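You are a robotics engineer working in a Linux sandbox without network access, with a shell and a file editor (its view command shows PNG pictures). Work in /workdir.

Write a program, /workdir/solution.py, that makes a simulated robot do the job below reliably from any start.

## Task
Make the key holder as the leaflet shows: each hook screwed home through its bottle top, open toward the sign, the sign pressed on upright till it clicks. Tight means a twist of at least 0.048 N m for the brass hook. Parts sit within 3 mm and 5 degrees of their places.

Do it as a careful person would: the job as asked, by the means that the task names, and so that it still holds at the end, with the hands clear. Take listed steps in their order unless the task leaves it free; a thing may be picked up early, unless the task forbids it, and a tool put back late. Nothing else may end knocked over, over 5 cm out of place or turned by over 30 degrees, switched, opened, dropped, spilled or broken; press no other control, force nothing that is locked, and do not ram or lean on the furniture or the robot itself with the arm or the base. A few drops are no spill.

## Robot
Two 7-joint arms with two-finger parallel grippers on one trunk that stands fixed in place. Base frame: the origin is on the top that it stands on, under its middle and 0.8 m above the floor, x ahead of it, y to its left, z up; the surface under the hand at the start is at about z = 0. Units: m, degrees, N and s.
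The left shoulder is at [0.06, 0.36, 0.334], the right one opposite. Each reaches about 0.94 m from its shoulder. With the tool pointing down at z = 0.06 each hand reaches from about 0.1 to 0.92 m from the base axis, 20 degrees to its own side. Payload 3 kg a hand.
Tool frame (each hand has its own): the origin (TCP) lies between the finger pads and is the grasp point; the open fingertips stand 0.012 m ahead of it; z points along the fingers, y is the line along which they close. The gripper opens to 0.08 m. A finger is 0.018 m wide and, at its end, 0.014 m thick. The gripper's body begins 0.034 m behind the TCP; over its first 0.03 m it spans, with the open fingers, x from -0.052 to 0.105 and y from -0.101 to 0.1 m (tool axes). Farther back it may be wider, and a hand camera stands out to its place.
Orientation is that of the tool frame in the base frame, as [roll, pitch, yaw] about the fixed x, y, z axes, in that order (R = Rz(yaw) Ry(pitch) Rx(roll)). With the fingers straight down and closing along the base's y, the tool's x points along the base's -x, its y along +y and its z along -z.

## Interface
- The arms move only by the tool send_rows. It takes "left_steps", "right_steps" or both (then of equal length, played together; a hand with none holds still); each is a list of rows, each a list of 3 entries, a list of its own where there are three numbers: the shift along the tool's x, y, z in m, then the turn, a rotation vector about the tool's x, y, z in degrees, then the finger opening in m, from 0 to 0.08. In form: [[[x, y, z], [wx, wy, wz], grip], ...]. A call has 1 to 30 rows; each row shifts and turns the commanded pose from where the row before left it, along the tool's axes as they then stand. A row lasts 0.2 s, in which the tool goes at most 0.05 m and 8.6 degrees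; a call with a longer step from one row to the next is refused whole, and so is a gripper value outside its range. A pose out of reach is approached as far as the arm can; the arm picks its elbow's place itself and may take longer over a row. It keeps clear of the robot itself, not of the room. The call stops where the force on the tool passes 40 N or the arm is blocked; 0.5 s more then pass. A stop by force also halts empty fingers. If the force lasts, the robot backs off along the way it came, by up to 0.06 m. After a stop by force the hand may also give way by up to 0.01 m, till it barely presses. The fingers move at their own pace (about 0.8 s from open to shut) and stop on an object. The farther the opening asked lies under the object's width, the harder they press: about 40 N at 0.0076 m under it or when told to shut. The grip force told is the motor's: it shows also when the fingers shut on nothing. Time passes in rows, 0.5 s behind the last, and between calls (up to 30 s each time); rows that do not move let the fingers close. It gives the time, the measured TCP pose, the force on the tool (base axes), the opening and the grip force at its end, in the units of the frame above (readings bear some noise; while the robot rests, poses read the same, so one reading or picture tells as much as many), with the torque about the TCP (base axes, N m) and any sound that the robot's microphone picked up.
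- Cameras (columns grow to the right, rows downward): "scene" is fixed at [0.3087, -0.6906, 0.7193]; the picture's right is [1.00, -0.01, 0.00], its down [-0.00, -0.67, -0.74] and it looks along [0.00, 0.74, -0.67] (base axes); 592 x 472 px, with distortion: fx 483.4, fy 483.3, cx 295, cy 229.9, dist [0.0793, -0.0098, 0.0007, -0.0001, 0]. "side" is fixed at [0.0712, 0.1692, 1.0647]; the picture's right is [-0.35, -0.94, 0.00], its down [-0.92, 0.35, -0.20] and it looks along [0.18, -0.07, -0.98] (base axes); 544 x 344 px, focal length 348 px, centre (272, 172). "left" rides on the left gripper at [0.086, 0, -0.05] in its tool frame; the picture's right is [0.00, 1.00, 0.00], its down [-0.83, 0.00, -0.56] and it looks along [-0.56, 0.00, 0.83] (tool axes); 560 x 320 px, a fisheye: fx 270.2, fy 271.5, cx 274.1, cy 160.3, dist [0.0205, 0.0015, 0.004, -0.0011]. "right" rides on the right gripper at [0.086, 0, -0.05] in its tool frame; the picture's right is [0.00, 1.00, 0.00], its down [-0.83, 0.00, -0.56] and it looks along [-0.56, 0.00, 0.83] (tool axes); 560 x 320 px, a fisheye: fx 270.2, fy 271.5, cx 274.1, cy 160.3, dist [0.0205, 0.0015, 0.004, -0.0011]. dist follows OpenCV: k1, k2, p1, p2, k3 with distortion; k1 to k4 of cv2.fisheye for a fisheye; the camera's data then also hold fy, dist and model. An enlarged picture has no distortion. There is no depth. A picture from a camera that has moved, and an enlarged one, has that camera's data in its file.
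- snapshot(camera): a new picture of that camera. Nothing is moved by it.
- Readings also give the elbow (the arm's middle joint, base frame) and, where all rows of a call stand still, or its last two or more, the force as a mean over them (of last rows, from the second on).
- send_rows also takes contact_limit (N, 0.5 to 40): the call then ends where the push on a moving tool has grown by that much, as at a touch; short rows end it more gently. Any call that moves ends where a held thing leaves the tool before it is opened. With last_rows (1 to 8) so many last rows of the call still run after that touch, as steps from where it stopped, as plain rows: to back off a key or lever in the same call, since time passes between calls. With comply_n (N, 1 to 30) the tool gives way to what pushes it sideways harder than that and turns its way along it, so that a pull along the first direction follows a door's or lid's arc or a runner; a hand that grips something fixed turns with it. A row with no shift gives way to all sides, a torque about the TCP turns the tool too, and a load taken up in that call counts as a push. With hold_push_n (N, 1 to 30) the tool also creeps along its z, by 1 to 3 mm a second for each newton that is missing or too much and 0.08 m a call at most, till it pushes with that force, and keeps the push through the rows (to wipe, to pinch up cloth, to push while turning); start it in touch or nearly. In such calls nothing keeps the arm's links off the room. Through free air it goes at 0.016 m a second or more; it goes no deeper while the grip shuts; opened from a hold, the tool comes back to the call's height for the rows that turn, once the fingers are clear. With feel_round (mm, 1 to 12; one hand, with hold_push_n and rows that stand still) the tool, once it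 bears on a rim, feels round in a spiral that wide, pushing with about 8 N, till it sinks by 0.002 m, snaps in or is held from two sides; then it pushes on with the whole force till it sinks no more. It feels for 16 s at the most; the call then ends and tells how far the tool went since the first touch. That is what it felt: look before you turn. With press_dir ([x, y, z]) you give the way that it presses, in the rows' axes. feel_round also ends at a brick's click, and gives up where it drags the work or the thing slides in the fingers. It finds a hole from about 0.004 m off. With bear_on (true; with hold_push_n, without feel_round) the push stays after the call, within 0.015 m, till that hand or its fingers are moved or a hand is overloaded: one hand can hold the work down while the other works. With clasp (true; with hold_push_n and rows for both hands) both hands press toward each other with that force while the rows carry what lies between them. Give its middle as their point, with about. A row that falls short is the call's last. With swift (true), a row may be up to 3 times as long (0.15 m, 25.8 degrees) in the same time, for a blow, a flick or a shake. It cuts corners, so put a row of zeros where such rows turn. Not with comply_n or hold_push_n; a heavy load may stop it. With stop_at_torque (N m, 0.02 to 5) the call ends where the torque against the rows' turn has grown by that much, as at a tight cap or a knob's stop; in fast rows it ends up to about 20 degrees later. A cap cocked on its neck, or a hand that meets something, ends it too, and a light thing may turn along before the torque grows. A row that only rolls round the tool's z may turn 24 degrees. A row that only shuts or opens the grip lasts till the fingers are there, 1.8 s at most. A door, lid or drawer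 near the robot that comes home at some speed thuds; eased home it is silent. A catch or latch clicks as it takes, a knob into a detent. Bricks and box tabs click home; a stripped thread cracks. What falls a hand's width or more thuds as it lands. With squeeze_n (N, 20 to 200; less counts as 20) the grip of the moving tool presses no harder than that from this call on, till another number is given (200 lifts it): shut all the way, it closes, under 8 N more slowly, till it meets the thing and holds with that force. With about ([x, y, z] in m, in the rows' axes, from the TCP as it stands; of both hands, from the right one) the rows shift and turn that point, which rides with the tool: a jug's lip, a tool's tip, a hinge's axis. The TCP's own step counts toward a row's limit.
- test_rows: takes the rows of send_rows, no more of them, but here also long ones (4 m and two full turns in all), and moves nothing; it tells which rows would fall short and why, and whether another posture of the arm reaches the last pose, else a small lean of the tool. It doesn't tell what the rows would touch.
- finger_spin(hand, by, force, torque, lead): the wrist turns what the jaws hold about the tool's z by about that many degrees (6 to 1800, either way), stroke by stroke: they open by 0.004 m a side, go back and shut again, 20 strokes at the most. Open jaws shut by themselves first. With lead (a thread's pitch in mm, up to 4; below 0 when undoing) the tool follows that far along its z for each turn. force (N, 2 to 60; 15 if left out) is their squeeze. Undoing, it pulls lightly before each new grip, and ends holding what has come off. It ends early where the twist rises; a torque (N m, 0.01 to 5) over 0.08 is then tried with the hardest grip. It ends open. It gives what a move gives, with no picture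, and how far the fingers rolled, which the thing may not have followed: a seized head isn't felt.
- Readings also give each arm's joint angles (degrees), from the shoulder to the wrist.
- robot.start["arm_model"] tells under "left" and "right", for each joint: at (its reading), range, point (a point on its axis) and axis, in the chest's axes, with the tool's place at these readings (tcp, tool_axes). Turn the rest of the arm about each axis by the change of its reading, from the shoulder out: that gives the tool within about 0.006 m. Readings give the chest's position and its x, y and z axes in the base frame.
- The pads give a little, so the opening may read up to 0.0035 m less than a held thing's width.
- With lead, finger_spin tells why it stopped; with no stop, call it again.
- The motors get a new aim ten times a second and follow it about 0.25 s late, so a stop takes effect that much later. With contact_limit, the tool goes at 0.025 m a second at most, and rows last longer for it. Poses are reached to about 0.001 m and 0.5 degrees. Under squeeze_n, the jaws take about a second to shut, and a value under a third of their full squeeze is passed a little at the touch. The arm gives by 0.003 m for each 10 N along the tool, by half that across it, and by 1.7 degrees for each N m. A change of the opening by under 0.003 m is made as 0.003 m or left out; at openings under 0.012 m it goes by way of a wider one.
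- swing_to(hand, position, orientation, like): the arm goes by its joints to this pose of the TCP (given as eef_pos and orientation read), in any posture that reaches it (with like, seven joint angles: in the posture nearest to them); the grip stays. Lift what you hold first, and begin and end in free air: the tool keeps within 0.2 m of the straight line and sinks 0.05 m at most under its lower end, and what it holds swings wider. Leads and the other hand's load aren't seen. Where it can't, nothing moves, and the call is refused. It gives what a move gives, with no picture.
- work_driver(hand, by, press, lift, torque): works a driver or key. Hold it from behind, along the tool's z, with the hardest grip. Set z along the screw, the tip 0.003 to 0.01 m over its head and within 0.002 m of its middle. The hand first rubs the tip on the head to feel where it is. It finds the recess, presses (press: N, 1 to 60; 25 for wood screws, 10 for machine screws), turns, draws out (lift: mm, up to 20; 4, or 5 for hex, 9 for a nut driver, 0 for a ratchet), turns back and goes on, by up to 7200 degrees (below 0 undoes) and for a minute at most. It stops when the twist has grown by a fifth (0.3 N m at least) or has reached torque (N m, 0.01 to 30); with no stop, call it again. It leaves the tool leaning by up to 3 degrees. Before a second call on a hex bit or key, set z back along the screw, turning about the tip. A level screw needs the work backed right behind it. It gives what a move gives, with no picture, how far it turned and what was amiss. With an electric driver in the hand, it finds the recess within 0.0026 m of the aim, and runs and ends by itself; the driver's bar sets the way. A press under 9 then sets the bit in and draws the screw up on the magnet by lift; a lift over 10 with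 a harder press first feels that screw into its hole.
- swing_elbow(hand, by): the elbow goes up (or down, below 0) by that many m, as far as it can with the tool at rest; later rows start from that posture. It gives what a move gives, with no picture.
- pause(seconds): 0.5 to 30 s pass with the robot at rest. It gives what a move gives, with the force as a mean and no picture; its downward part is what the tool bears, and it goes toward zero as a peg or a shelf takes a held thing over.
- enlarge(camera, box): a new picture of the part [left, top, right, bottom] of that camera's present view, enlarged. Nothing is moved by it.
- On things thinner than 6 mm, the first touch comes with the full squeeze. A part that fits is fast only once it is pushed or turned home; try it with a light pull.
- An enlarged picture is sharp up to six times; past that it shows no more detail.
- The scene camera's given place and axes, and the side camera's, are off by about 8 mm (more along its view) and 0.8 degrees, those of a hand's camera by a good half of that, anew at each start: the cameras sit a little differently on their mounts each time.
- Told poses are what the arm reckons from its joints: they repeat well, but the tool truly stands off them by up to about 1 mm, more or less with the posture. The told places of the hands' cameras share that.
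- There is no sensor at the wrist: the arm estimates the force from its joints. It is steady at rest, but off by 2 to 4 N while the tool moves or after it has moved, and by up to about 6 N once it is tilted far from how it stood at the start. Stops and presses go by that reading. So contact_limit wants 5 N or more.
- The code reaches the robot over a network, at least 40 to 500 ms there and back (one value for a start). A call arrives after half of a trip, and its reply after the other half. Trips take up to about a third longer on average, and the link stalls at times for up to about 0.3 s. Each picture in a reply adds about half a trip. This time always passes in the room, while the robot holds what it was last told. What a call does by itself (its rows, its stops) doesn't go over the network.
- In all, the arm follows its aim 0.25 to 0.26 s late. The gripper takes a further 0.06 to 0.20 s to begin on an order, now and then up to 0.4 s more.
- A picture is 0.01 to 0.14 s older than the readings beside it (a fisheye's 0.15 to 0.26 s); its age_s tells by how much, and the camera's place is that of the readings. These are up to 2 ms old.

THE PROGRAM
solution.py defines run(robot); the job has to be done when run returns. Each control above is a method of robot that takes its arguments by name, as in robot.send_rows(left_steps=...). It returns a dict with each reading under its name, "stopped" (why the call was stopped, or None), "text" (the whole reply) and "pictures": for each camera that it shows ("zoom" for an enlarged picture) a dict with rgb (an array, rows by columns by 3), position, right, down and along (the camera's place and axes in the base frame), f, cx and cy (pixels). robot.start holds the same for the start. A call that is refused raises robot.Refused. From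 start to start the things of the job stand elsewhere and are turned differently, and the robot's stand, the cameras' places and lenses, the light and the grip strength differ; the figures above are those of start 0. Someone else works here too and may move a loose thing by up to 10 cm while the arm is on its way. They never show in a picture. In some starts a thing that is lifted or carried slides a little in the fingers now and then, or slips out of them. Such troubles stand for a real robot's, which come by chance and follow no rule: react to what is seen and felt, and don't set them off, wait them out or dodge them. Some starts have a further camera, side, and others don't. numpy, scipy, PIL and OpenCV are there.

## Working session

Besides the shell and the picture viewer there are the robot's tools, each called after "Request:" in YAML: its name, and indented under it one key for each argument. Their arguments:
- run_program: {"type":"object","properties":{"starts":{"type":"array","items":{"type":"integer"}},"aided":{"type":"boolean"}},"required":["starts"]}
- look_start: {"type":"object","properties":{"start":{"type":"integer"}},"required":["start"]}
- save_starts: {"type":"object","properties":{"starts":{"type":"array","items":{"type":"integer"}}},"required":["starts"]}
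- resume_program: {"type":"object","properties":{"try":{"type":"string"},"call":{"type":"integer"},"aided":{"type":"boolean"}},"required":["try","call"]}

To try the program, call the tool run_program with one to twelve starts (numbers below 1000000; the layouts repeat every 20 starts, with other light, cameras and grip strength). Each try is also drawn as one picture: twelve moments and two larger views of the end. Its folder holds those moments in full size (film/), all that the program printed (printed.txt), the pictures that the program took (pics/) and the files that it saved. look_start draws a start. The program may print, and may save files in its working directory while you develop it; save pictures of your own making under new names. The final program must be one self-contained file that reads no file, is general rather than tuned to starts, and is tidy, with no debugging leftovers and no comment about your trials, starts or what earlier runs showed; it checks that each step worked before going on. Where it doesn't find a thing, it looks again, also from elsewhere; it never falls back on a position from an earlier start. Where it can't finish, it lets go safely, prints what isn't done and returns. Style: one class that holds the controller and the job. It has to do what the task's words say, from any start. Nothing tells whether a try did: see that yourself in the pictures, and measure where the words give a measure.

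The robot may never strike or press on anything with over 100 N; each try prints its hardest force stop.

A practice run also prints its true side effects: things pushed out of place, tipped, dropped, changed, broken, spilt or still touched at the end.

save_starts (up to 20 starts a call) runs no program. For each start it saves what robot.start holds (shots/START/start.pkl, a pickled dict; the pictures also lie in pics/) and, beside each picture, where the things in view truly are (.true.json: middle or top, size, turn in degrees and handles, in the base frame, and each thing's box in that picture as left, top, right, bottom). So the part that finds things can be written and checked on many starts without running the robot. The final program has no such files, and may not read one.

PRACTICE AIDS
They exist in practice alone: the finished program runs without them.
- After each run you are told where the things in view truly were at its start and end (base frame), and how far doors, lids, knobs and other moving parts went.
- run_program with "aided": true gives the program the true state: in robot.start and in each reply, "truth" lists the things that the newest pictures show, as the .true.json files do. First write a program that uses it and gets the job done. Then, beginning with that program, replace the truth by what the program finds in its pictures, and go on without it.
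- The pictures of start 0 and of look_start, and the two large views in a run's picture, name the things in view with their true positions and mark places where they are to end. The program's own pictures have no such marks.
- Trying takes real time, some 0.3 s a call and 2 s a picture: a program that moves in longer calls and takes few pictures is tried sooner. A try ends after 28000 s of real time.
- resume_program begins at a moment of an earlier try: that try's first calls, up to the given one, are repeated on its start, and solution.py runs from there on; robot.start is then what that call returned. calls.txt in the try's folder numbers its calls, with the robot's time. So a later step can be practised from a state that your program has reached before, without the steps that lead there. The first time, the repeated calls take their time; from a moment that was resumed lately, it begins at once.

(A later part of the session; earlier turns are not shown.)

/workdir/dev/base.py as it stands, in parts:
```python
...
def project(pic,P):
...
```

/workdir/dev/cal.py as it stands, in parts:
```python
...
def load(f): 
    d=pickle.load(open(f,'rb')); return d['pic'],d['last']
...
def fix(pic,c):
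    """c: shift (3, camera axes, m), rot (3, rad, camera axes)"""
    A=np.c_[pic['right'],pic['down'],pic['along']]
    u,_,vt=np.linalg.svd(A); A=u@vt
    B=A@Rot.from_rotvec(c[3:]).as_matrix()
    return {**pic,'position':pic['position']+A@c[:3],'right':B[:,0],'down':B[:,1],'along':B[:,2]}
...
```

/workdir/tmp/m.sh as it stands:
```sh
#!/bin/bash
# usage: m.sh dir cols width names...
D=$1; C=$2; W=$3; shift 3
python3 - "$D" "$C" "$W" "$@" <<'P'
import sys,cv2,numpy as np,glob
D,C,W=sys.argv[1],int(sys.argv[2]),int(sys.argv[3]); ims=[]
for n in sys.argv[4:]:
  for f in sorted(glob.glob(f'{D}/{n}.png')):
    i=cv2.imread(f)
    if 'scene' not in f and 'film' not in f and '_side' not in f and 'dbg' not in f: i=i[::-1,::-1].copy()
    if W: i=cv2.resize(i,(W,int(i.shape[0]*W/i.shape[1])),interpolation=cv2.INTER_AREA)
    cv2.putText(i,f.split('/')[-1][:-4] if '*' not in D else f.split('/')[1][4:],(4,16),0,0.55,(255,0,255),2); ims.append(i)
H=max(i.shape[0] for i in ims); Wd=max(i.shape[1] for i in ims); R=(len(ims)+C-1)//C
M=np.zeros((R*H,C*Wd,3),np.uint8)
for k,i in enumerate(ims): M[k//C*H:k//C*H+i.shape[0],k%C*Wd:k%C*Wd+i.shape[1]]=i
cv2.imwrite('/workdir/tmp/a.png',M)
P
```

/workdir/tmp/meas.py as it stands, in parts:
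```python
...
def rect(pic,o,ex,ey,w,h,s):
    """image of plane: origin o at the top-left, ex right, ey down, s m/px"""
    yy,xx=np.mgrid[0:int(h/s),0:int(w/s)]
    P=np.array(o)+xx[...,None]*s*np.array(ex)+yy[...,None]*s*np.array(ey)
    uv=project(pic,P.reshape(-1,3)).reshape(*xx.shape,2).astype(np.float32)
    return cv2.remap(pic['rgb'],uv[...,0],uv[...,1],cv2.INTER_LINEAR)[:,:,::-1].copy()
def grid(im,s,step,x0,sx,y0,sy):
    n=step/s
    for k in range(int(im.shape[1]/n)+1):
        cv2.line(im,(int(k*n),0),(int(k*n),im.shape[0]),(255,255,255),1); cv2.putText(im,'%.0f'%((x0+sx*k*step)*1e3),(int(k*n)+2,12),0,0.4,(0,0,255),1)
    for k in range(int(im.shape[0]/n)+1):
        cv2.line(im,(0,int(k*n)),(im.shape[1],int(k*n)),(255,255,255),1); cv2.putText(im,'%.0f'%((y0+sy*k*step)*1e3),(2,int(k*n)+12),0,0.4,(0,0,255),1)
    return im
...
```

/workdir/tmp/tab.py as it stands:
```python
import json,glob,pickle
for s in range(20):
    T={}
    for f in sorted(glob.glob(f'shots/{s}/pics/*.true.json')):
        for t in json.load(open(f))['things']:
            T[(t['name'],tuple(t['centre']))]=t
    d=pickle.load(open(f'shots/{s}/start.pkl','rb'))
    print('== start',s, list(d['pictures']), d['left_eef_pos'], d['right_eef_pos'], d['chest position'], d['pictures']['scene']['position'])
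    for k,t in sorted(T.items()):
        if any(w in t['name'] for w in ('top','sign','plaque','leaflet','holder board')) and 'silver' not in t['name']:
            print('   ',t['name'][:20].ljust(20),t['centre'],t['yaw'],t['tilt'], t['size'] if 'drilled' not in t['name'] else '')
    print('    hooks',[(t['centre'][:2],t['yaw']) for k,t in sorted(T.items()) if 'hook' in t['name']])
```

Request:
resume_program:
  try: "runs/006_start0"
  call: 35
  aided: true

```text
start 0: the program ran to its end; ended at 176 s after 41 calls; force stops 0; side effects: keys hook4 is still touched; picture: runs/014_start0/film.png
truly, at the start (base frame, m): drilled red top middle [0.417, 0.331, 0.015], turned 70.0 degrees; drilled orange top middle [0.335, 0.367, 0.012], turned -54.0 degrees; drilled yellow top middle [0.199, 0.3, 0.015], turned -75.0 degrees; drilled green top middle [0.202, 0.217, 0.015], turned 52.0 degrees; drilled blue top middle [0.329, 0.286, 0.015], turned 120.0 degrees; brass hook middle [0.425, 0.16, 0.061], turned -90.0 degrees; brass hook middle [0.425, 0.085, 0.061], turned -90.0 degrees; brass hook middle [0.425, 0.01, 0.061], turned -90.0 degrees; brass hook middle [0.425, -0.065, 0.061], turned -90.0 degrees; brass hook middle [0.425, -0.14, 0.061], turned -90.0 degrees; white sign middle [0.27, -0.3, 0.016], turned -152.0 degrees; key holder leaflet middle [0.661, 0.158, 0.133], turned -78.0 degrees; wooden hanger middle [0.668, 0.649, 0.006], turned -88.0 degrees; silver top board middle [0.36, 0.645, 0.024], turned -89.0 degrees; key holder board middle [0.33, 0.01, 0.017], turned -90.0 degrees; teal plaque middle [0.295, 0.01, 0.022], turned -90.0 degrees
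truly, at the end (base frame, m): drilled red top middle [0.417, 0.331, 0.015], turned 70.0 degrees; drilled orange top middle [0.335, 0.367, 0.012], turned -53.0 degrees; drilled yellow top middle [0.199, 0.3, 0.015], turned -75.0 degrees; drilled green top middle [0.202, 0.217, 0.015], turned 52.0 degrees; drilled blue top middle [0.272, -0.14, 0.029], turned 124.0 degrees; brass hook middle [0.425, 0.16, 0.061], turned -90.0 degrees; brass hook middle [0.425, 0.085, 0.061], turned -90.0 degrees; brass hook middle [0.425, 0.01, 0.061], turned -90.0 degrees; brass hook middle [0.425, -0.065, 0.061], turned -90.0 degrees; brass hook middle [0.272, -0.14, 0.064], turned -151.0 degrees; white sign middle [0.27, -0.3, 0.016], turned -152.0 degrees; teal plaque middle [0.295, 0.01, 0.022], turned -90.0 degrees; key holder board middle [0.33, 0.01, 0.017], turned -90.0 degrees; cordless screwdriver middle [0.488, -0.507, 0.13], turned -28.0 degrees; bit holder middle [0.57, -0.551, 0.189], turned to 0.0 degrees (shut 0.0, open 360.0); black screw middle [0.252, -0.447, 0.007], turned 26.0 degrees
truly, parts that move: bit holder turns from 0 (shut) to 360 (open) degrees: 0 at the start, 0 to 0 on the way, 0 at the end
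0.2 0.1 0.1] F [0.5, 1.5, 1.4] w 0.0032
down t56.7 p[0.2727, -0.1407, 0.1133] o[-179.8, -0.1, 119.9] F[-2.3, 0.4, 1.8] T[0.09, -0.27, 0.32] w0.0032 g40.0 ["stopped in row 14 (left hand): the force on the tool changed by as much as was asked; the commanded pose now lies on the row's line, as far along as the tool got"]
first t58.8 p[0.2728, -0.14, 0.113] o[-179.8, 0.0, 0.2] F[-1.3, 1.7, 2.8] T[-0.1, -0.23, 0.29] w0.0035 g21.5 
s0 t68.7 p[0.2728, -0.1405, 0.1131] o[-179.7, 0.1, -0.1] F[0.2, 2.0, 1.4] T[-0.1, -0.09, 0.07] w0.0035 g21.1 
[([0.272, -0.14, 0.066], -90.0, 0, [0.017, 0.115])]
s1 t78.2 p[0.273, -0.1401, 0.1127] o[-179.7, 0.2, -0.1] F[0.3, -1.0, 0.7] T[0.03, -0.05, 0.17] w0.0035 g21.1 
[([0.273, -0.14, 0.066], 90.0, 0, [0.017, 0.115])]
s2 t88.1 p[0.2726, -0.1401, 0.1127] o[-179.8, 0.0, -0.2] F[-1.7, 1.3, 1.3] T[0.01, -0.35, 0.01] w0.0035 g20.6 
[([0.273, -0.14, 0.066], -90.0, 0, [0.016, 0.115])]
s3 t97.7 p[0.2728, -0.1402, 0.113] o[-179.6, 0.0, -0.3] F[0.1, 0.3, 3.0] T[0.08, -0.13, 0.14] w0.0032 g21.1 
[([0.273, -0.14, 0.065], 90.0, 0, [0.016, 0.114])]
s4 t107.0 p[0.2728, -0.1404, 0.1132] o[-179.6, -0.1, 0.0] F[-1.1, 1.5, 2.2] T[0.0, -0.23, 0.19] w0.0032 g20.9 
[([0.273, -0.14, 0.065], -90.0, 0, [0.016, 0.114])]
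s5 t116.0 p[0.273, -0.1404, 0.113] o[-179.7, 0.0, -0.1] F[-1.0, 0.3, -0.3] T[0.03, -0.13, 0.21] w0.0032 g21.0 
[([0.273, -0.14, 0.065], 90.0, 0, [0.016, 0.114])]
s6 t125.7 p[0.2729, -0.1404, 0.1129] o[-179.6, -0.1, -0.1] F[0.2, 1.9, 1.9] T[-0.04, -0.07, 0.21] w0.0032 g21.1 
[([0.273, -0.14, 0.065], -90.0, 0, [0.015, 0.114])]
s7 t135.8 p[0.2728, -0.1403, 0.1137] o[-179.7, 0.0, -0.2] F[0.2, 1.7, 3.3] T[-0.25, -0.23, 0.09] w0.0032 g20.7 
[([0.273, -0.14, 0.064], 90.0, 0, [0.015, 0.113])]
s8 t146.0 p[0.2733, -0.1404, 0.1129] o[-179.7, 0.1, 0.2] F[0.0, 1.3, 0.8] T[-0.11, -0.17, 0.3] w0.0032 g21.0 
[([0.273, -0.14, 0.064], -90.0, 0, [0.015, 0.113])]
s9 t155.9 p[0.2732, -0.1406, 0.1138] o[-179.6, 0.1, -0.2] F[-0.1, 0.6, 1.3] T[-0.04, -0.23, 0.16] w0.0032 g21.0 
[([0.273, -0.14, 0.064], 90.0, 0, [0.015, 0.113])]
s10 t166.3 p[0.2731, -0.1403, 0.1128] o[-179.7, 0.0, 0.2] F[-0.5, 1.7, 1.4] T[-0.06, -0.19, 0.11] w0.0032 g20.5 
[([0.273, -0.14, 0.064], -90.0, 0, [0.015, 0.113])]
s11 t175.5 p[0.2726, -0.1404, 0.113] o[-179.8, -0.5, 111.0] F[-2.9, 0.3, 1.2] T[0.07, -0.15, 0.54] w0.0054 g19.1 ['stopped in row 5 (left hand): the torque grew by the amount asked; the commanded pose is now the measured one']
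[([0.272, -0.14, 0.064], -151.0, 0, [0.015, 0.113])]
```

```bash
cd /workdir
cat > tmp/col.py <<'E'
import sys; sys.path.insert(0,'dev')
from base import *
import json,glob
S={}
for s in range(20):
    d=pickle.load(open(f'shots/{s}/start.pkl','rb'))
    for cam in ('scene',):
        pic=d['pictures'][cam]; hsv=cv2.cvtColor(pic['rgb'].astype(np.float32)/255,cv2.COLOR_RGB2HSV)
        T=json.load(open(f'shots/{s}/pics/000_{cam}.true.json'))['things']
        y0=np.mean([t['centre'][1] for t in T if 'hook' in t['name']])
        pts=[(t['name'].split()[1],np.array(t['centre'])) for t in T if 'drilled' in t['name']]+[('teal',[0.31,y0+0.11,0.027]),('wood',[0.385,y0+0.05,0.009])]
        for n,P in pts:
            u,v=project(pic,P)[0].round().astype(int)
            w=hsv[max(0,v-9):v+10,max(0,u-9):u+10].reshape(-1,3)
            if len(w)<50: continue
            if n not in('teal','wood'):
                h0=dict(red=358,orange=20,yellow=50,green=135,blue=220)[n]
                dh=(w[:,0]-h0+180)%360-180; w=w[(abs(dh)<(10 if n in('orange','yellow') else 25))&(w[:,1]>0.5)&(w[:,2]>0.25)]
                if len(w)<15: continue
            hh=(w[:,0]+60)%360-60
            S.setdefault(n,[]).append([np.median(hh),np.median(w[:,1]),np.median(w[:,2])])
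for n,v in S.items():
    v=np.array(v); print(n,len(v),np.round(np.percentile(v,[0,10,50,90,100],axis=0).T,2).tolist())
E
python3 tmp/col.py
cat > tmp/txt.py <<'E'
import sys; sys.path.insert(0,'dev'); sys.path.insert(0,'tmp')
from meas import *
pic=fix(load('runs/013_start0/a4.pkl')[0],c)
a=rect(pic,[0.347,0.075,0.0422],[0,-1,0],[-1,0,0],0.13,0.04,0.0001)
pic=fix(load('runs/013_start0/a0.pkl')[0],c)
an=np.radians(-152); u=np.array([np.cos(an),np.sin(an),0]); v=np.array([-u[1],u[0],0])
b=rect(pic,np.array([0.27,-0.3,0.023])-0.065*u+0.02*v,u,-v,0.13,0.04,0.0001)
cv2.imwrite('tmp/sign_rect.png',a)
cv2.imwrite('tmp/a.png',np.vstack([grid(a.copy(),0.0001,0.005,-0.065,1,0.02,-1),grid(b,0.0001,0.005,-0.065,1,0.02,-1)]))
E
python3 tmp/txt.py
```

```text
red 19 [[1.88, 3.07, 4.57, 7.59, 8.51], [0.55, 0.65, 0.74, 0.87, 0.92], [0.35, 0.41, 0.62, 0.73, 0.82]]
orange 19 [[17.85, 18.83, 21.65, 24.21, 24.98], [0.62, 0.68, 0.81, 0.93, 0.95], [0.46, 0.58, 0.74, 0.92, 0.95]]
yellow 20 [[42.52, 43.98, 46.35, 48.19, 50.67], [0.55, 0.6, 0.77, 0.89, 0.92], [0.45, 0.64, 0.83, 0.95, 0.95]]
teal 20 [[151.76, 169.58, 180.0, 184.01, 184.9], [0.18, 0.21, 0.59, 0.71, 0.78], [0.33, 0.44, 0.52, 0.73, 0.76]]
wood 20 [[32.54, 32.85, 35.49, 39.22, 41.86], [0.3, 0.35, 0.39, 0.58, 0.6], [0.26, 0.32, 0.48, 0.56, 0.59]]
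green 16 [[116.19, 119.34, 127.92, 132.09, 133.5], [0.53, 0.56, 0.65, 0.69, 0.73], [0.29, 0.31, 0.43, 0.53, 0.6]]
blue 16 [[215.43, 215.52, 216.88, 218.71, 220.74], [0.56, 0.58, 0.7, 0.77, 0.83], [0.4, 0.45, 0.53, 0.68, 0.71]]
```

View /workdir/tmp/a.png

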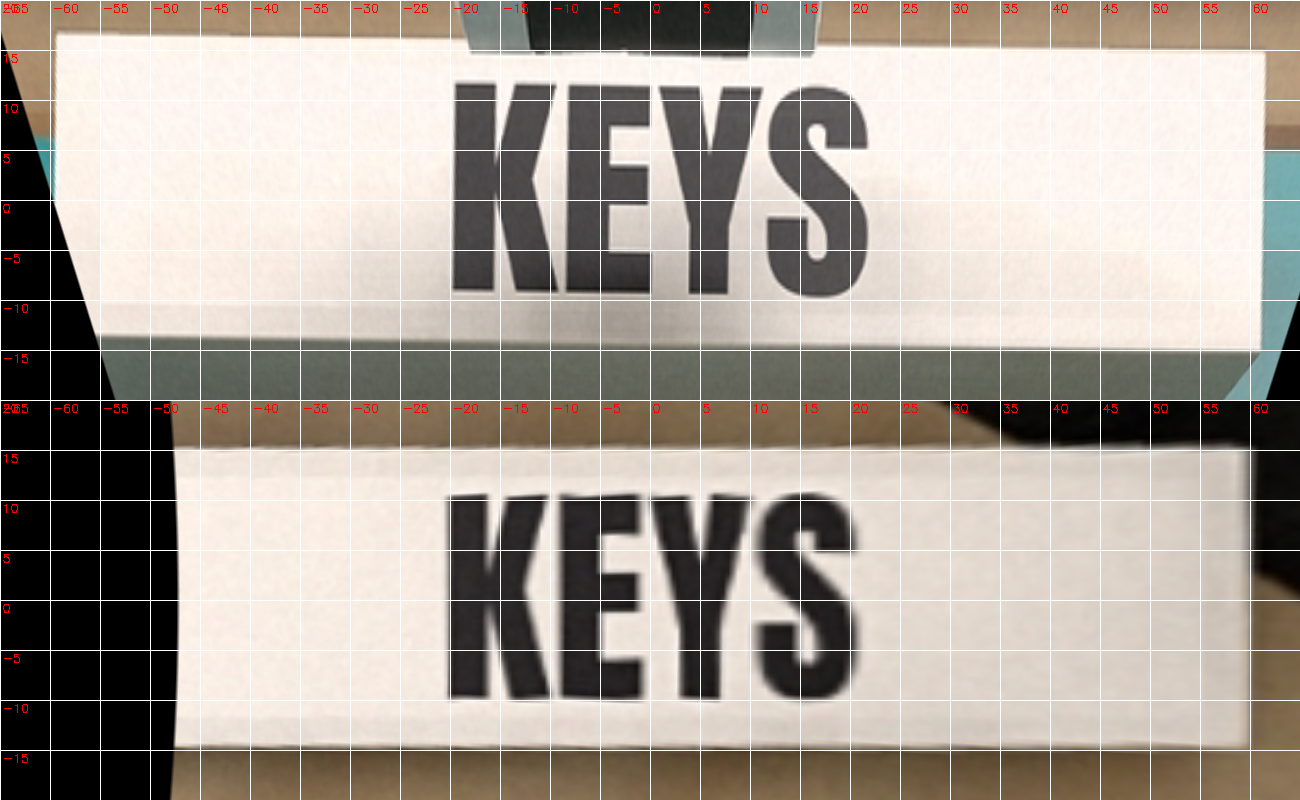

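```bash
cd /workdir && ls -la . dev tmp runs && cat dev/base.py && cat dev/cal.py
```

```text
.:
total 44
drwxr-xr-x  8 agent agent 4096 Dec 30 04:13 .
drwxr-xr-x 22 root  root  4096 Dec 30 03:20 ..
drwxr-xr-x  2 agent agent 4096 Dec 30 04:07 dev
drwxr-xr-x  2 agent agent 4096 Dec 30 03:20 pics
drwxr-xr-x 26 agent agent 4096 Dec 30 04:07 runs
drwxr-xr-x 22 agent agent 4096 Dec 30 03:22 shots
-rw-r--r--  1 agent agent 4433 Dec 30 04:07 solution.py
drwxr-xr-x  3 agent agent 4096 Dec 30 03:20 start0
drwxr-xr-x  2 agent agent 4096 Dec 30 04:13 tmp

dev:
total 68
drwxr-xr-x 2 agent agent 4096 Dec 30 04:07 .
drwxr-xr-x 8 agent agent 4096 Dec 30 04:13 ..
-rw-r--r-- 1 agent agent 3821 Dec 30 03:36 base.py
-rw-r--r-- 1 agent agent 2376 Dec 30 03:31 cal.py
-rw-r--r-- 1 agent agent  855 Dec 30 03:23 ex1.py
-rw-r--r-- 1 agent agent 1161 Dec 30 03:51 ex10.py
-rw-r--r-- 1 agent agent  659 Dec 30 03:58 ex11.py
-rw-r--r-- 1 agent agent 1573 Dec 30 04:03 ex12.py
-rw-r--r-- 1 agent agent  612 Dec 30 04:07 ex13.py
-rw-r--r-- 1 agent agent  380 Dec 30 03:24 ex2.py
-rw-r--r-- 1 agent agent  954 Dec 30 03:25 ex3.py
-rw-r--r-- 1 agent agent 1519 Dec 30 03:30 ex4.py
-rw-r--r-- 1 agent agent 1624 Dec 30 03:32 ex5.py
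-rw-r--r-- 1 agent agent  692 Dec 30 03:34 ex6.py
-rw-r--r-- 1 agent agent  670 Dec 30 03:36 ex7.py
-rw-r--r-- 1 agent agent 1151 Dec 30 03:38 ex8.py
-rw-r--r-- 1 agent agent  403 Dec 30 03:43 ex9.py

runs:
total 104
drwxr-xr-x 26 agent agent 4096 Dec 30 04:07 .
drwxr-xr-x  8 agent agent 4096 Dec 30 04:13 ..
drwxr-xr-x  4 agent agent 4096 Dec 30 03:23 002_start0
drwxr-xr-x  4 agent agent 4096 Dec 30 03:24 003_start1
drwxr-xr-x  4 agent agent 4096 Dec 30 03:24 003_start12
drwxr-xr-x  4 agent agent 4096 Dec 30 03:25 003_start13
drwxr-xr-x  4 agent agent 4096 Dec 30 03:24 003_start16
drwxr-xr-x  4 agent agent 4096 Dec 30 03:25 003_start18
drwxr-xr-x  4 agent agent 4096 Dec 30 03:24 003_start2
drwxr-xr-x  4 agent agent 4096 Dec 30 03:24 003_start3
drwxr-xr-x  4 agent agent 4096 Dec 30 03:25 003_start39
drwxr-xr-x  4 agent agent 4096 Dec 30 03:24 003_start4
drwxr-xr-x  4 agent agent 4096 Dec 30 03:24 003_start5
drwxr-xr-x  4 agent agent 4096 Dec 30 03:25 003_start7
drwxr-xr-x  4 agent agent 4096 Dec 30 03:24 003_start9
drwxr-xr-x  4 agent agent 4096 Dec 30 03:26 004_start0
drwxr-xr-x  4 agent agent 4096 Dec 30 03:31 005_start0
drwxr-xr-x  4 agent agent 4096 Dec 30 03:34 006_start0
drwxr-xr-x  4 agent agent 4096 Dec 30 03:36 007_start0
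drwxr-xr-x  4 agent agent 4096 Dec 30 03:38 008_start0
drwxr-xr-x  4 agent agent 4096 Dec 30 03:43 009_start0
drwxr-xr-x  4 agent agent 4096 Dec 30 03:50 010_start0
drwxr-xr-x  4 agent agent 4096 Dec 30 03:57 011_start0
drwxr-xr-x  4 agent agent 4096 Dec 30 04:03 012_start0
drwxr-xr-x  4 agent agent 4096 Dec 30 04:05 013_start0
drwxr-xr-x  4 agent agent 4096 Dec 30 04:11 014_start0

tmp:
total 4848
drwxr-xr-x 2 agent agent    4096 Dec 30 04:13 .
drwxr-xr-x 8 agent agent    4096 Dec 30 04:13 ..
-rw-r--r-- 1 agent agent  979955 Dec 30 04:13 a.png
-rw-r--r-- 1 agent agent 1150503 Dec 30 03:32 b.png
-rw-r--r-- 1 agent agent 2318816 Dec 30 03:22 c.png
-rw-r--r-- 1 agent agent     176 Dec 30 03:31 c0.npy
-rw-r--r-- 1 agent agent    1289 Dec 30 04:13 col.py
-rwxr-xr-x 1 agent agent     852 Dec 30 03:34 m.sh
-rw-r--r-- 1 agent agent    1682 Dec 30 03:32 meas.py
-rw-r--r-- 1 agent agent     660 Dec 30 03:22 mont.py
-rw-r--r-- 1 agent agent  468770 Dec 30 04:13 sign_rect.png
-rw-r--r-- 1 agent agent     793 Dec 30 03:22 tab.py
-rw-r--r-- 1 agent agent     560 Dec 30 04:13 txt.py
import numpy as np, cv2, pickle, time
from scipy.spatial.transform import Rotation as Rot

def down(yaw):
    """tool z down, tool x pointing along base heading yaw (deg)"""
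    return Rot.from_euler('xyz',[180,0,yaw],degrees=True).as_matrix()
def rv(v): return Rot.from_rotvec(np.array(v,float),degrees=True).as_matrix()

class Base:
    def __init__(s, robot):
        s.r=robot; s.last=robot.start; s.grip={h:min(0.08,robot.start[h+'_width']) for h in ('left','right')}; s.n=0
    def pose(s,h):
        return np.array(s.last[h+'_eef_pos']), Rot.from_euler('xyz',s.last[h+'_orientation'],degrees=True).as_matrix()
    def take(s,o):
        s.last={**s.last,**o}; return o
    def rows(s,h,p,R,g=None,step=0.04,turn=8.0,frm=None):
        p0,R0=frm or s.pose(h)
        g=s.grip[h] if g is None else g
        w=Rot.from_matrix(R0.T@R).as_rotvec()
        n=max(1,int(np.ceil(max(np.linalg.norm(p-p0)/step,np.degrees(np.linalg.norm(w))/turn))))
        out=[];Rc=R0
        for i in range(n):
            out.append([(Rc.T@(p-p0)/n).tolist(),np.degrees(w/n).tolist(),float(g)])
            Rc=Rc@Rot.from_rotvec(w/n).as_matrix()
        return out
    def move(s,h,p,R=None,g=None,step=0.04,turn=8.0,**kw):
        p=np.array(p,float)
        if R is None: R=s.pose(h)[1]
        rows=s.rows(h,p,R,g,step,turn)
        if g is not None: s.grip[h]=g
        while rows:
            o=s.take(s.r.send_rows(**{h+'_steps':rows[:30]},**kw)); rows=rows[30:]
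            if o['stopped']: print('STOP',o['stopped']); break
        q,Q=s.pose(h)
        print(h,'t',o['clock'],'at',q,'err mm',np.round((q-p)*1e3,1),'deg',np.round(np.degrees(Rot.from_matrix(R.T@Q).as_rotvec()),1),'F',o[h+'_wrist_force'],'w',o[h+'_width'])
        return o
    def save(s,name,pic):
        pickle.dump({'pic':pic,'last':{k:v for k,v in s.last.items() if k!='pictures'}},open(name+'.pkl','wb'))
        cv2.imwrite(name+'.png',pic['rgb'][:,:,::-1])
    def snap(s,cam,name):
        o=s.r.snapshot(camera=cam); pic=o['pictures'][cam]; s.save(name,pic); return pic
    def zoom(s,cam,box,name):
        o=s.r.enlarge(camera=cam,box=[int(b) for b in box]); pic=o['pictures']['zoom']; s.save(name,pic); return pic

def project(pic,P):
    P=np.atleast_2d(np.array(P,float))-pic['position']
    X,Y,Z=P@pic['right'],P@pic['down'],P@pic['along']
    x,y=X/Z,Y/Z
    m=pic.get('model'); 
    if m=='fisheye':
        r=np.hypot(X,Y); th=np.arctan2(r,Z); k=pic['dist']
        d=th*(1+k[0]*th**2+k[1]*th**4+k[2]*th**6+k[3]*th**8)/np.maximum(r,1e-9)
        x,y=X*d,Y*d
    elif m=='radial':
        k1,k2,p1,p2,k3=pic['dist']; r2=x*x+y*y; d=1+k1*r2+k2*r2**2+k3*r2**3
        x,y=x*d+2*p1*x*y+p2*(r2+2*x*x),y*d+p1*(r2+2*y*y)+2*p2*x*y
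    return np.c_[pic['cx']+pic['f']*x,pic['cy']+pic.get('fy',pic['f'])*y]
def zoom_at(b,cam,P,half,name):
    pic=b.r.snapshot(camera=cam)['pictures'][cam]
    u,v=project(pic,P)[0]
    return b.zoom(cam,[max(0,u-half),max(0,v-half),min(559,u+half),min(319,v+half)],name)
def brief(o,h):
    skip=('left_','right_','chest','clock','left joints','right joints')
    ex=[l for l in o['text'].split('\n') if not l.startswith(skip)]
    return f"t{o['clock']} p{o[h+'_eef_pos']} o{o[h+'_orientation']} F{o[h+'_wrist_force']} T{o[h+'_torque']} w{o[h+'_width']} g{o[h+'_grip_force']} {ex or ''}"
def send(b,h,rows,tag='',**kw):
    o=b.take(b.r.send_rows(**{h+'_steps':rows},**kw)); b.grip[h]=rows[-1][2]; print(tag,brief(o,h)); return o
def still(g,n=1): return [[[0,0,0],[0,0,0],g] for _ in range(n)]
def dz(d,g,n=1): return [[[0,0,d/n],[0,0,0],g] for _ in range(n)]
def turn(deg,g,n,lead=0.0): return [[[0,0,lead*deg/360/n],[0,0,deg/n],g] for _ in range(n)]
def hk(o,x=0.273):
    return [(t['centre'],t['yaw'],t['tilt'],t['foot_top_z']) for t in o.get('truth',[]) if 'hook' in t['name'] and abs(t['centre'][0]-x)<0.05]
import sys; sys.path.insert(0,'dev')
from base import *
from scipy.optimize import least_squares
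def load(f): 
    d=pickle.load(open(f,'rb')); return d['pic'],d['last']
def tool(last,h): return np.array(last[h+'_eef_pos']), Rot.from_euler('xyz',last[h+'_orientation'],degrees=True).as_matrix()
def fix(pic,c):
    """c: shift (3, camera axes, m), rot (3, rad, camera axes)"""
    A=np.c_[pic['right'],pic['down'],pic['along']]
    u,_,vt=np.linalg.svd(A); A=u@vt
    B=A@Rot.from_rotvec(c[3:]).as_matrix()
    return {**pic,'position':pic['position']+A@c[:3],'right':B[:,0],'down':B[:,1],'along':B[:,2]}
def dark(pic,uv,r):
    g=pic['rgb'].astype(float)[:,:,1]
    x,y=int(round(uv[0])),int(round(uv[1])); R=int(r)
    if x<R or y<R or x>=g.shape[1]-R or y>=g.shape[0]-R: return None
    w=g[y-R:y+R+1,x-R:x+R+1]
    bg=np.median(w); s=cv2.GaussianBlur(w,(0,0),1.0); j,i=np.unravel_index(s.argmin(),s.shape)
    if s.min()>0.6*bg: return None
    x,y=x-R+i,y-R+j; R=7
    w=g[y-R:y+R+1,x-R:x+R+1]
    if w.shape!=(15,15): return None
    bg=np.median(w)
    m=np.clip((bg*0.8-w)/(bg*0.8-w.min()*1.0-0.25*(bg-w.min())),0,1)
    n,l=cv2.connectedComponents((m>0).astype(np.uint8)); m*=l==l[R,R]
    yy,xx=np.mgrid[-R:R+1,-R:R+1]
    return np.array([x+(m*xx).sum()/m.sum(),y+(m*yy).sum()/m.sum()])
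if __name__=='__main__':
    P=[load(f'runs/005_start0/cal{i}.pkl') for i in range(12)]
    for pic,l in P[:3]:
        p,R=tool(l,'left'); print(R.T@(pic['position']-p), R.T@pic['along'])
    H=np.array([[0.271,0.01+0.075*k,0.023] for k in range(-2,3)]); c=np.zeros(6)
    for it in range(3):
        obs=[]
        for i,(pic,l) in enumerate(P):
            uv=project(fix(pic,c),H)
            for k in range(5):
                q=dark(pic,uv[k],9 if it==0 else 4)
                if q is not None: obs.append((i,k,q))
        def res(x):
            Hh=x[6:].reshape(5,3); F=[fix(p[0],x[:6]) for p in P]
            return np.concatenate([project(F[i],Hh[k])[0]-q for i,k,q in obs])
        r=least_squares(res,np.r_[c,H.ravel()],loss='soft_l1',f_scale=0.5,x_scale=1e-3)
        c=r.x[:6];H=r.x[6:].reshape(5,3)
        print(len(obs),'rms',np.sqrt(np.mean(r.fun**2)),np.median(abs(r.fun)),c[:3]*1e3,np.degrees(c[3:]));print(H)
    for i in range(12): print(i,[ (k,np.round(r.fun[2*n:2*n+2],1).tolist()) for n,(j,k,q) in enumerate(obs) if j==i])
    np.save('tmp/c0.npy',c)
```

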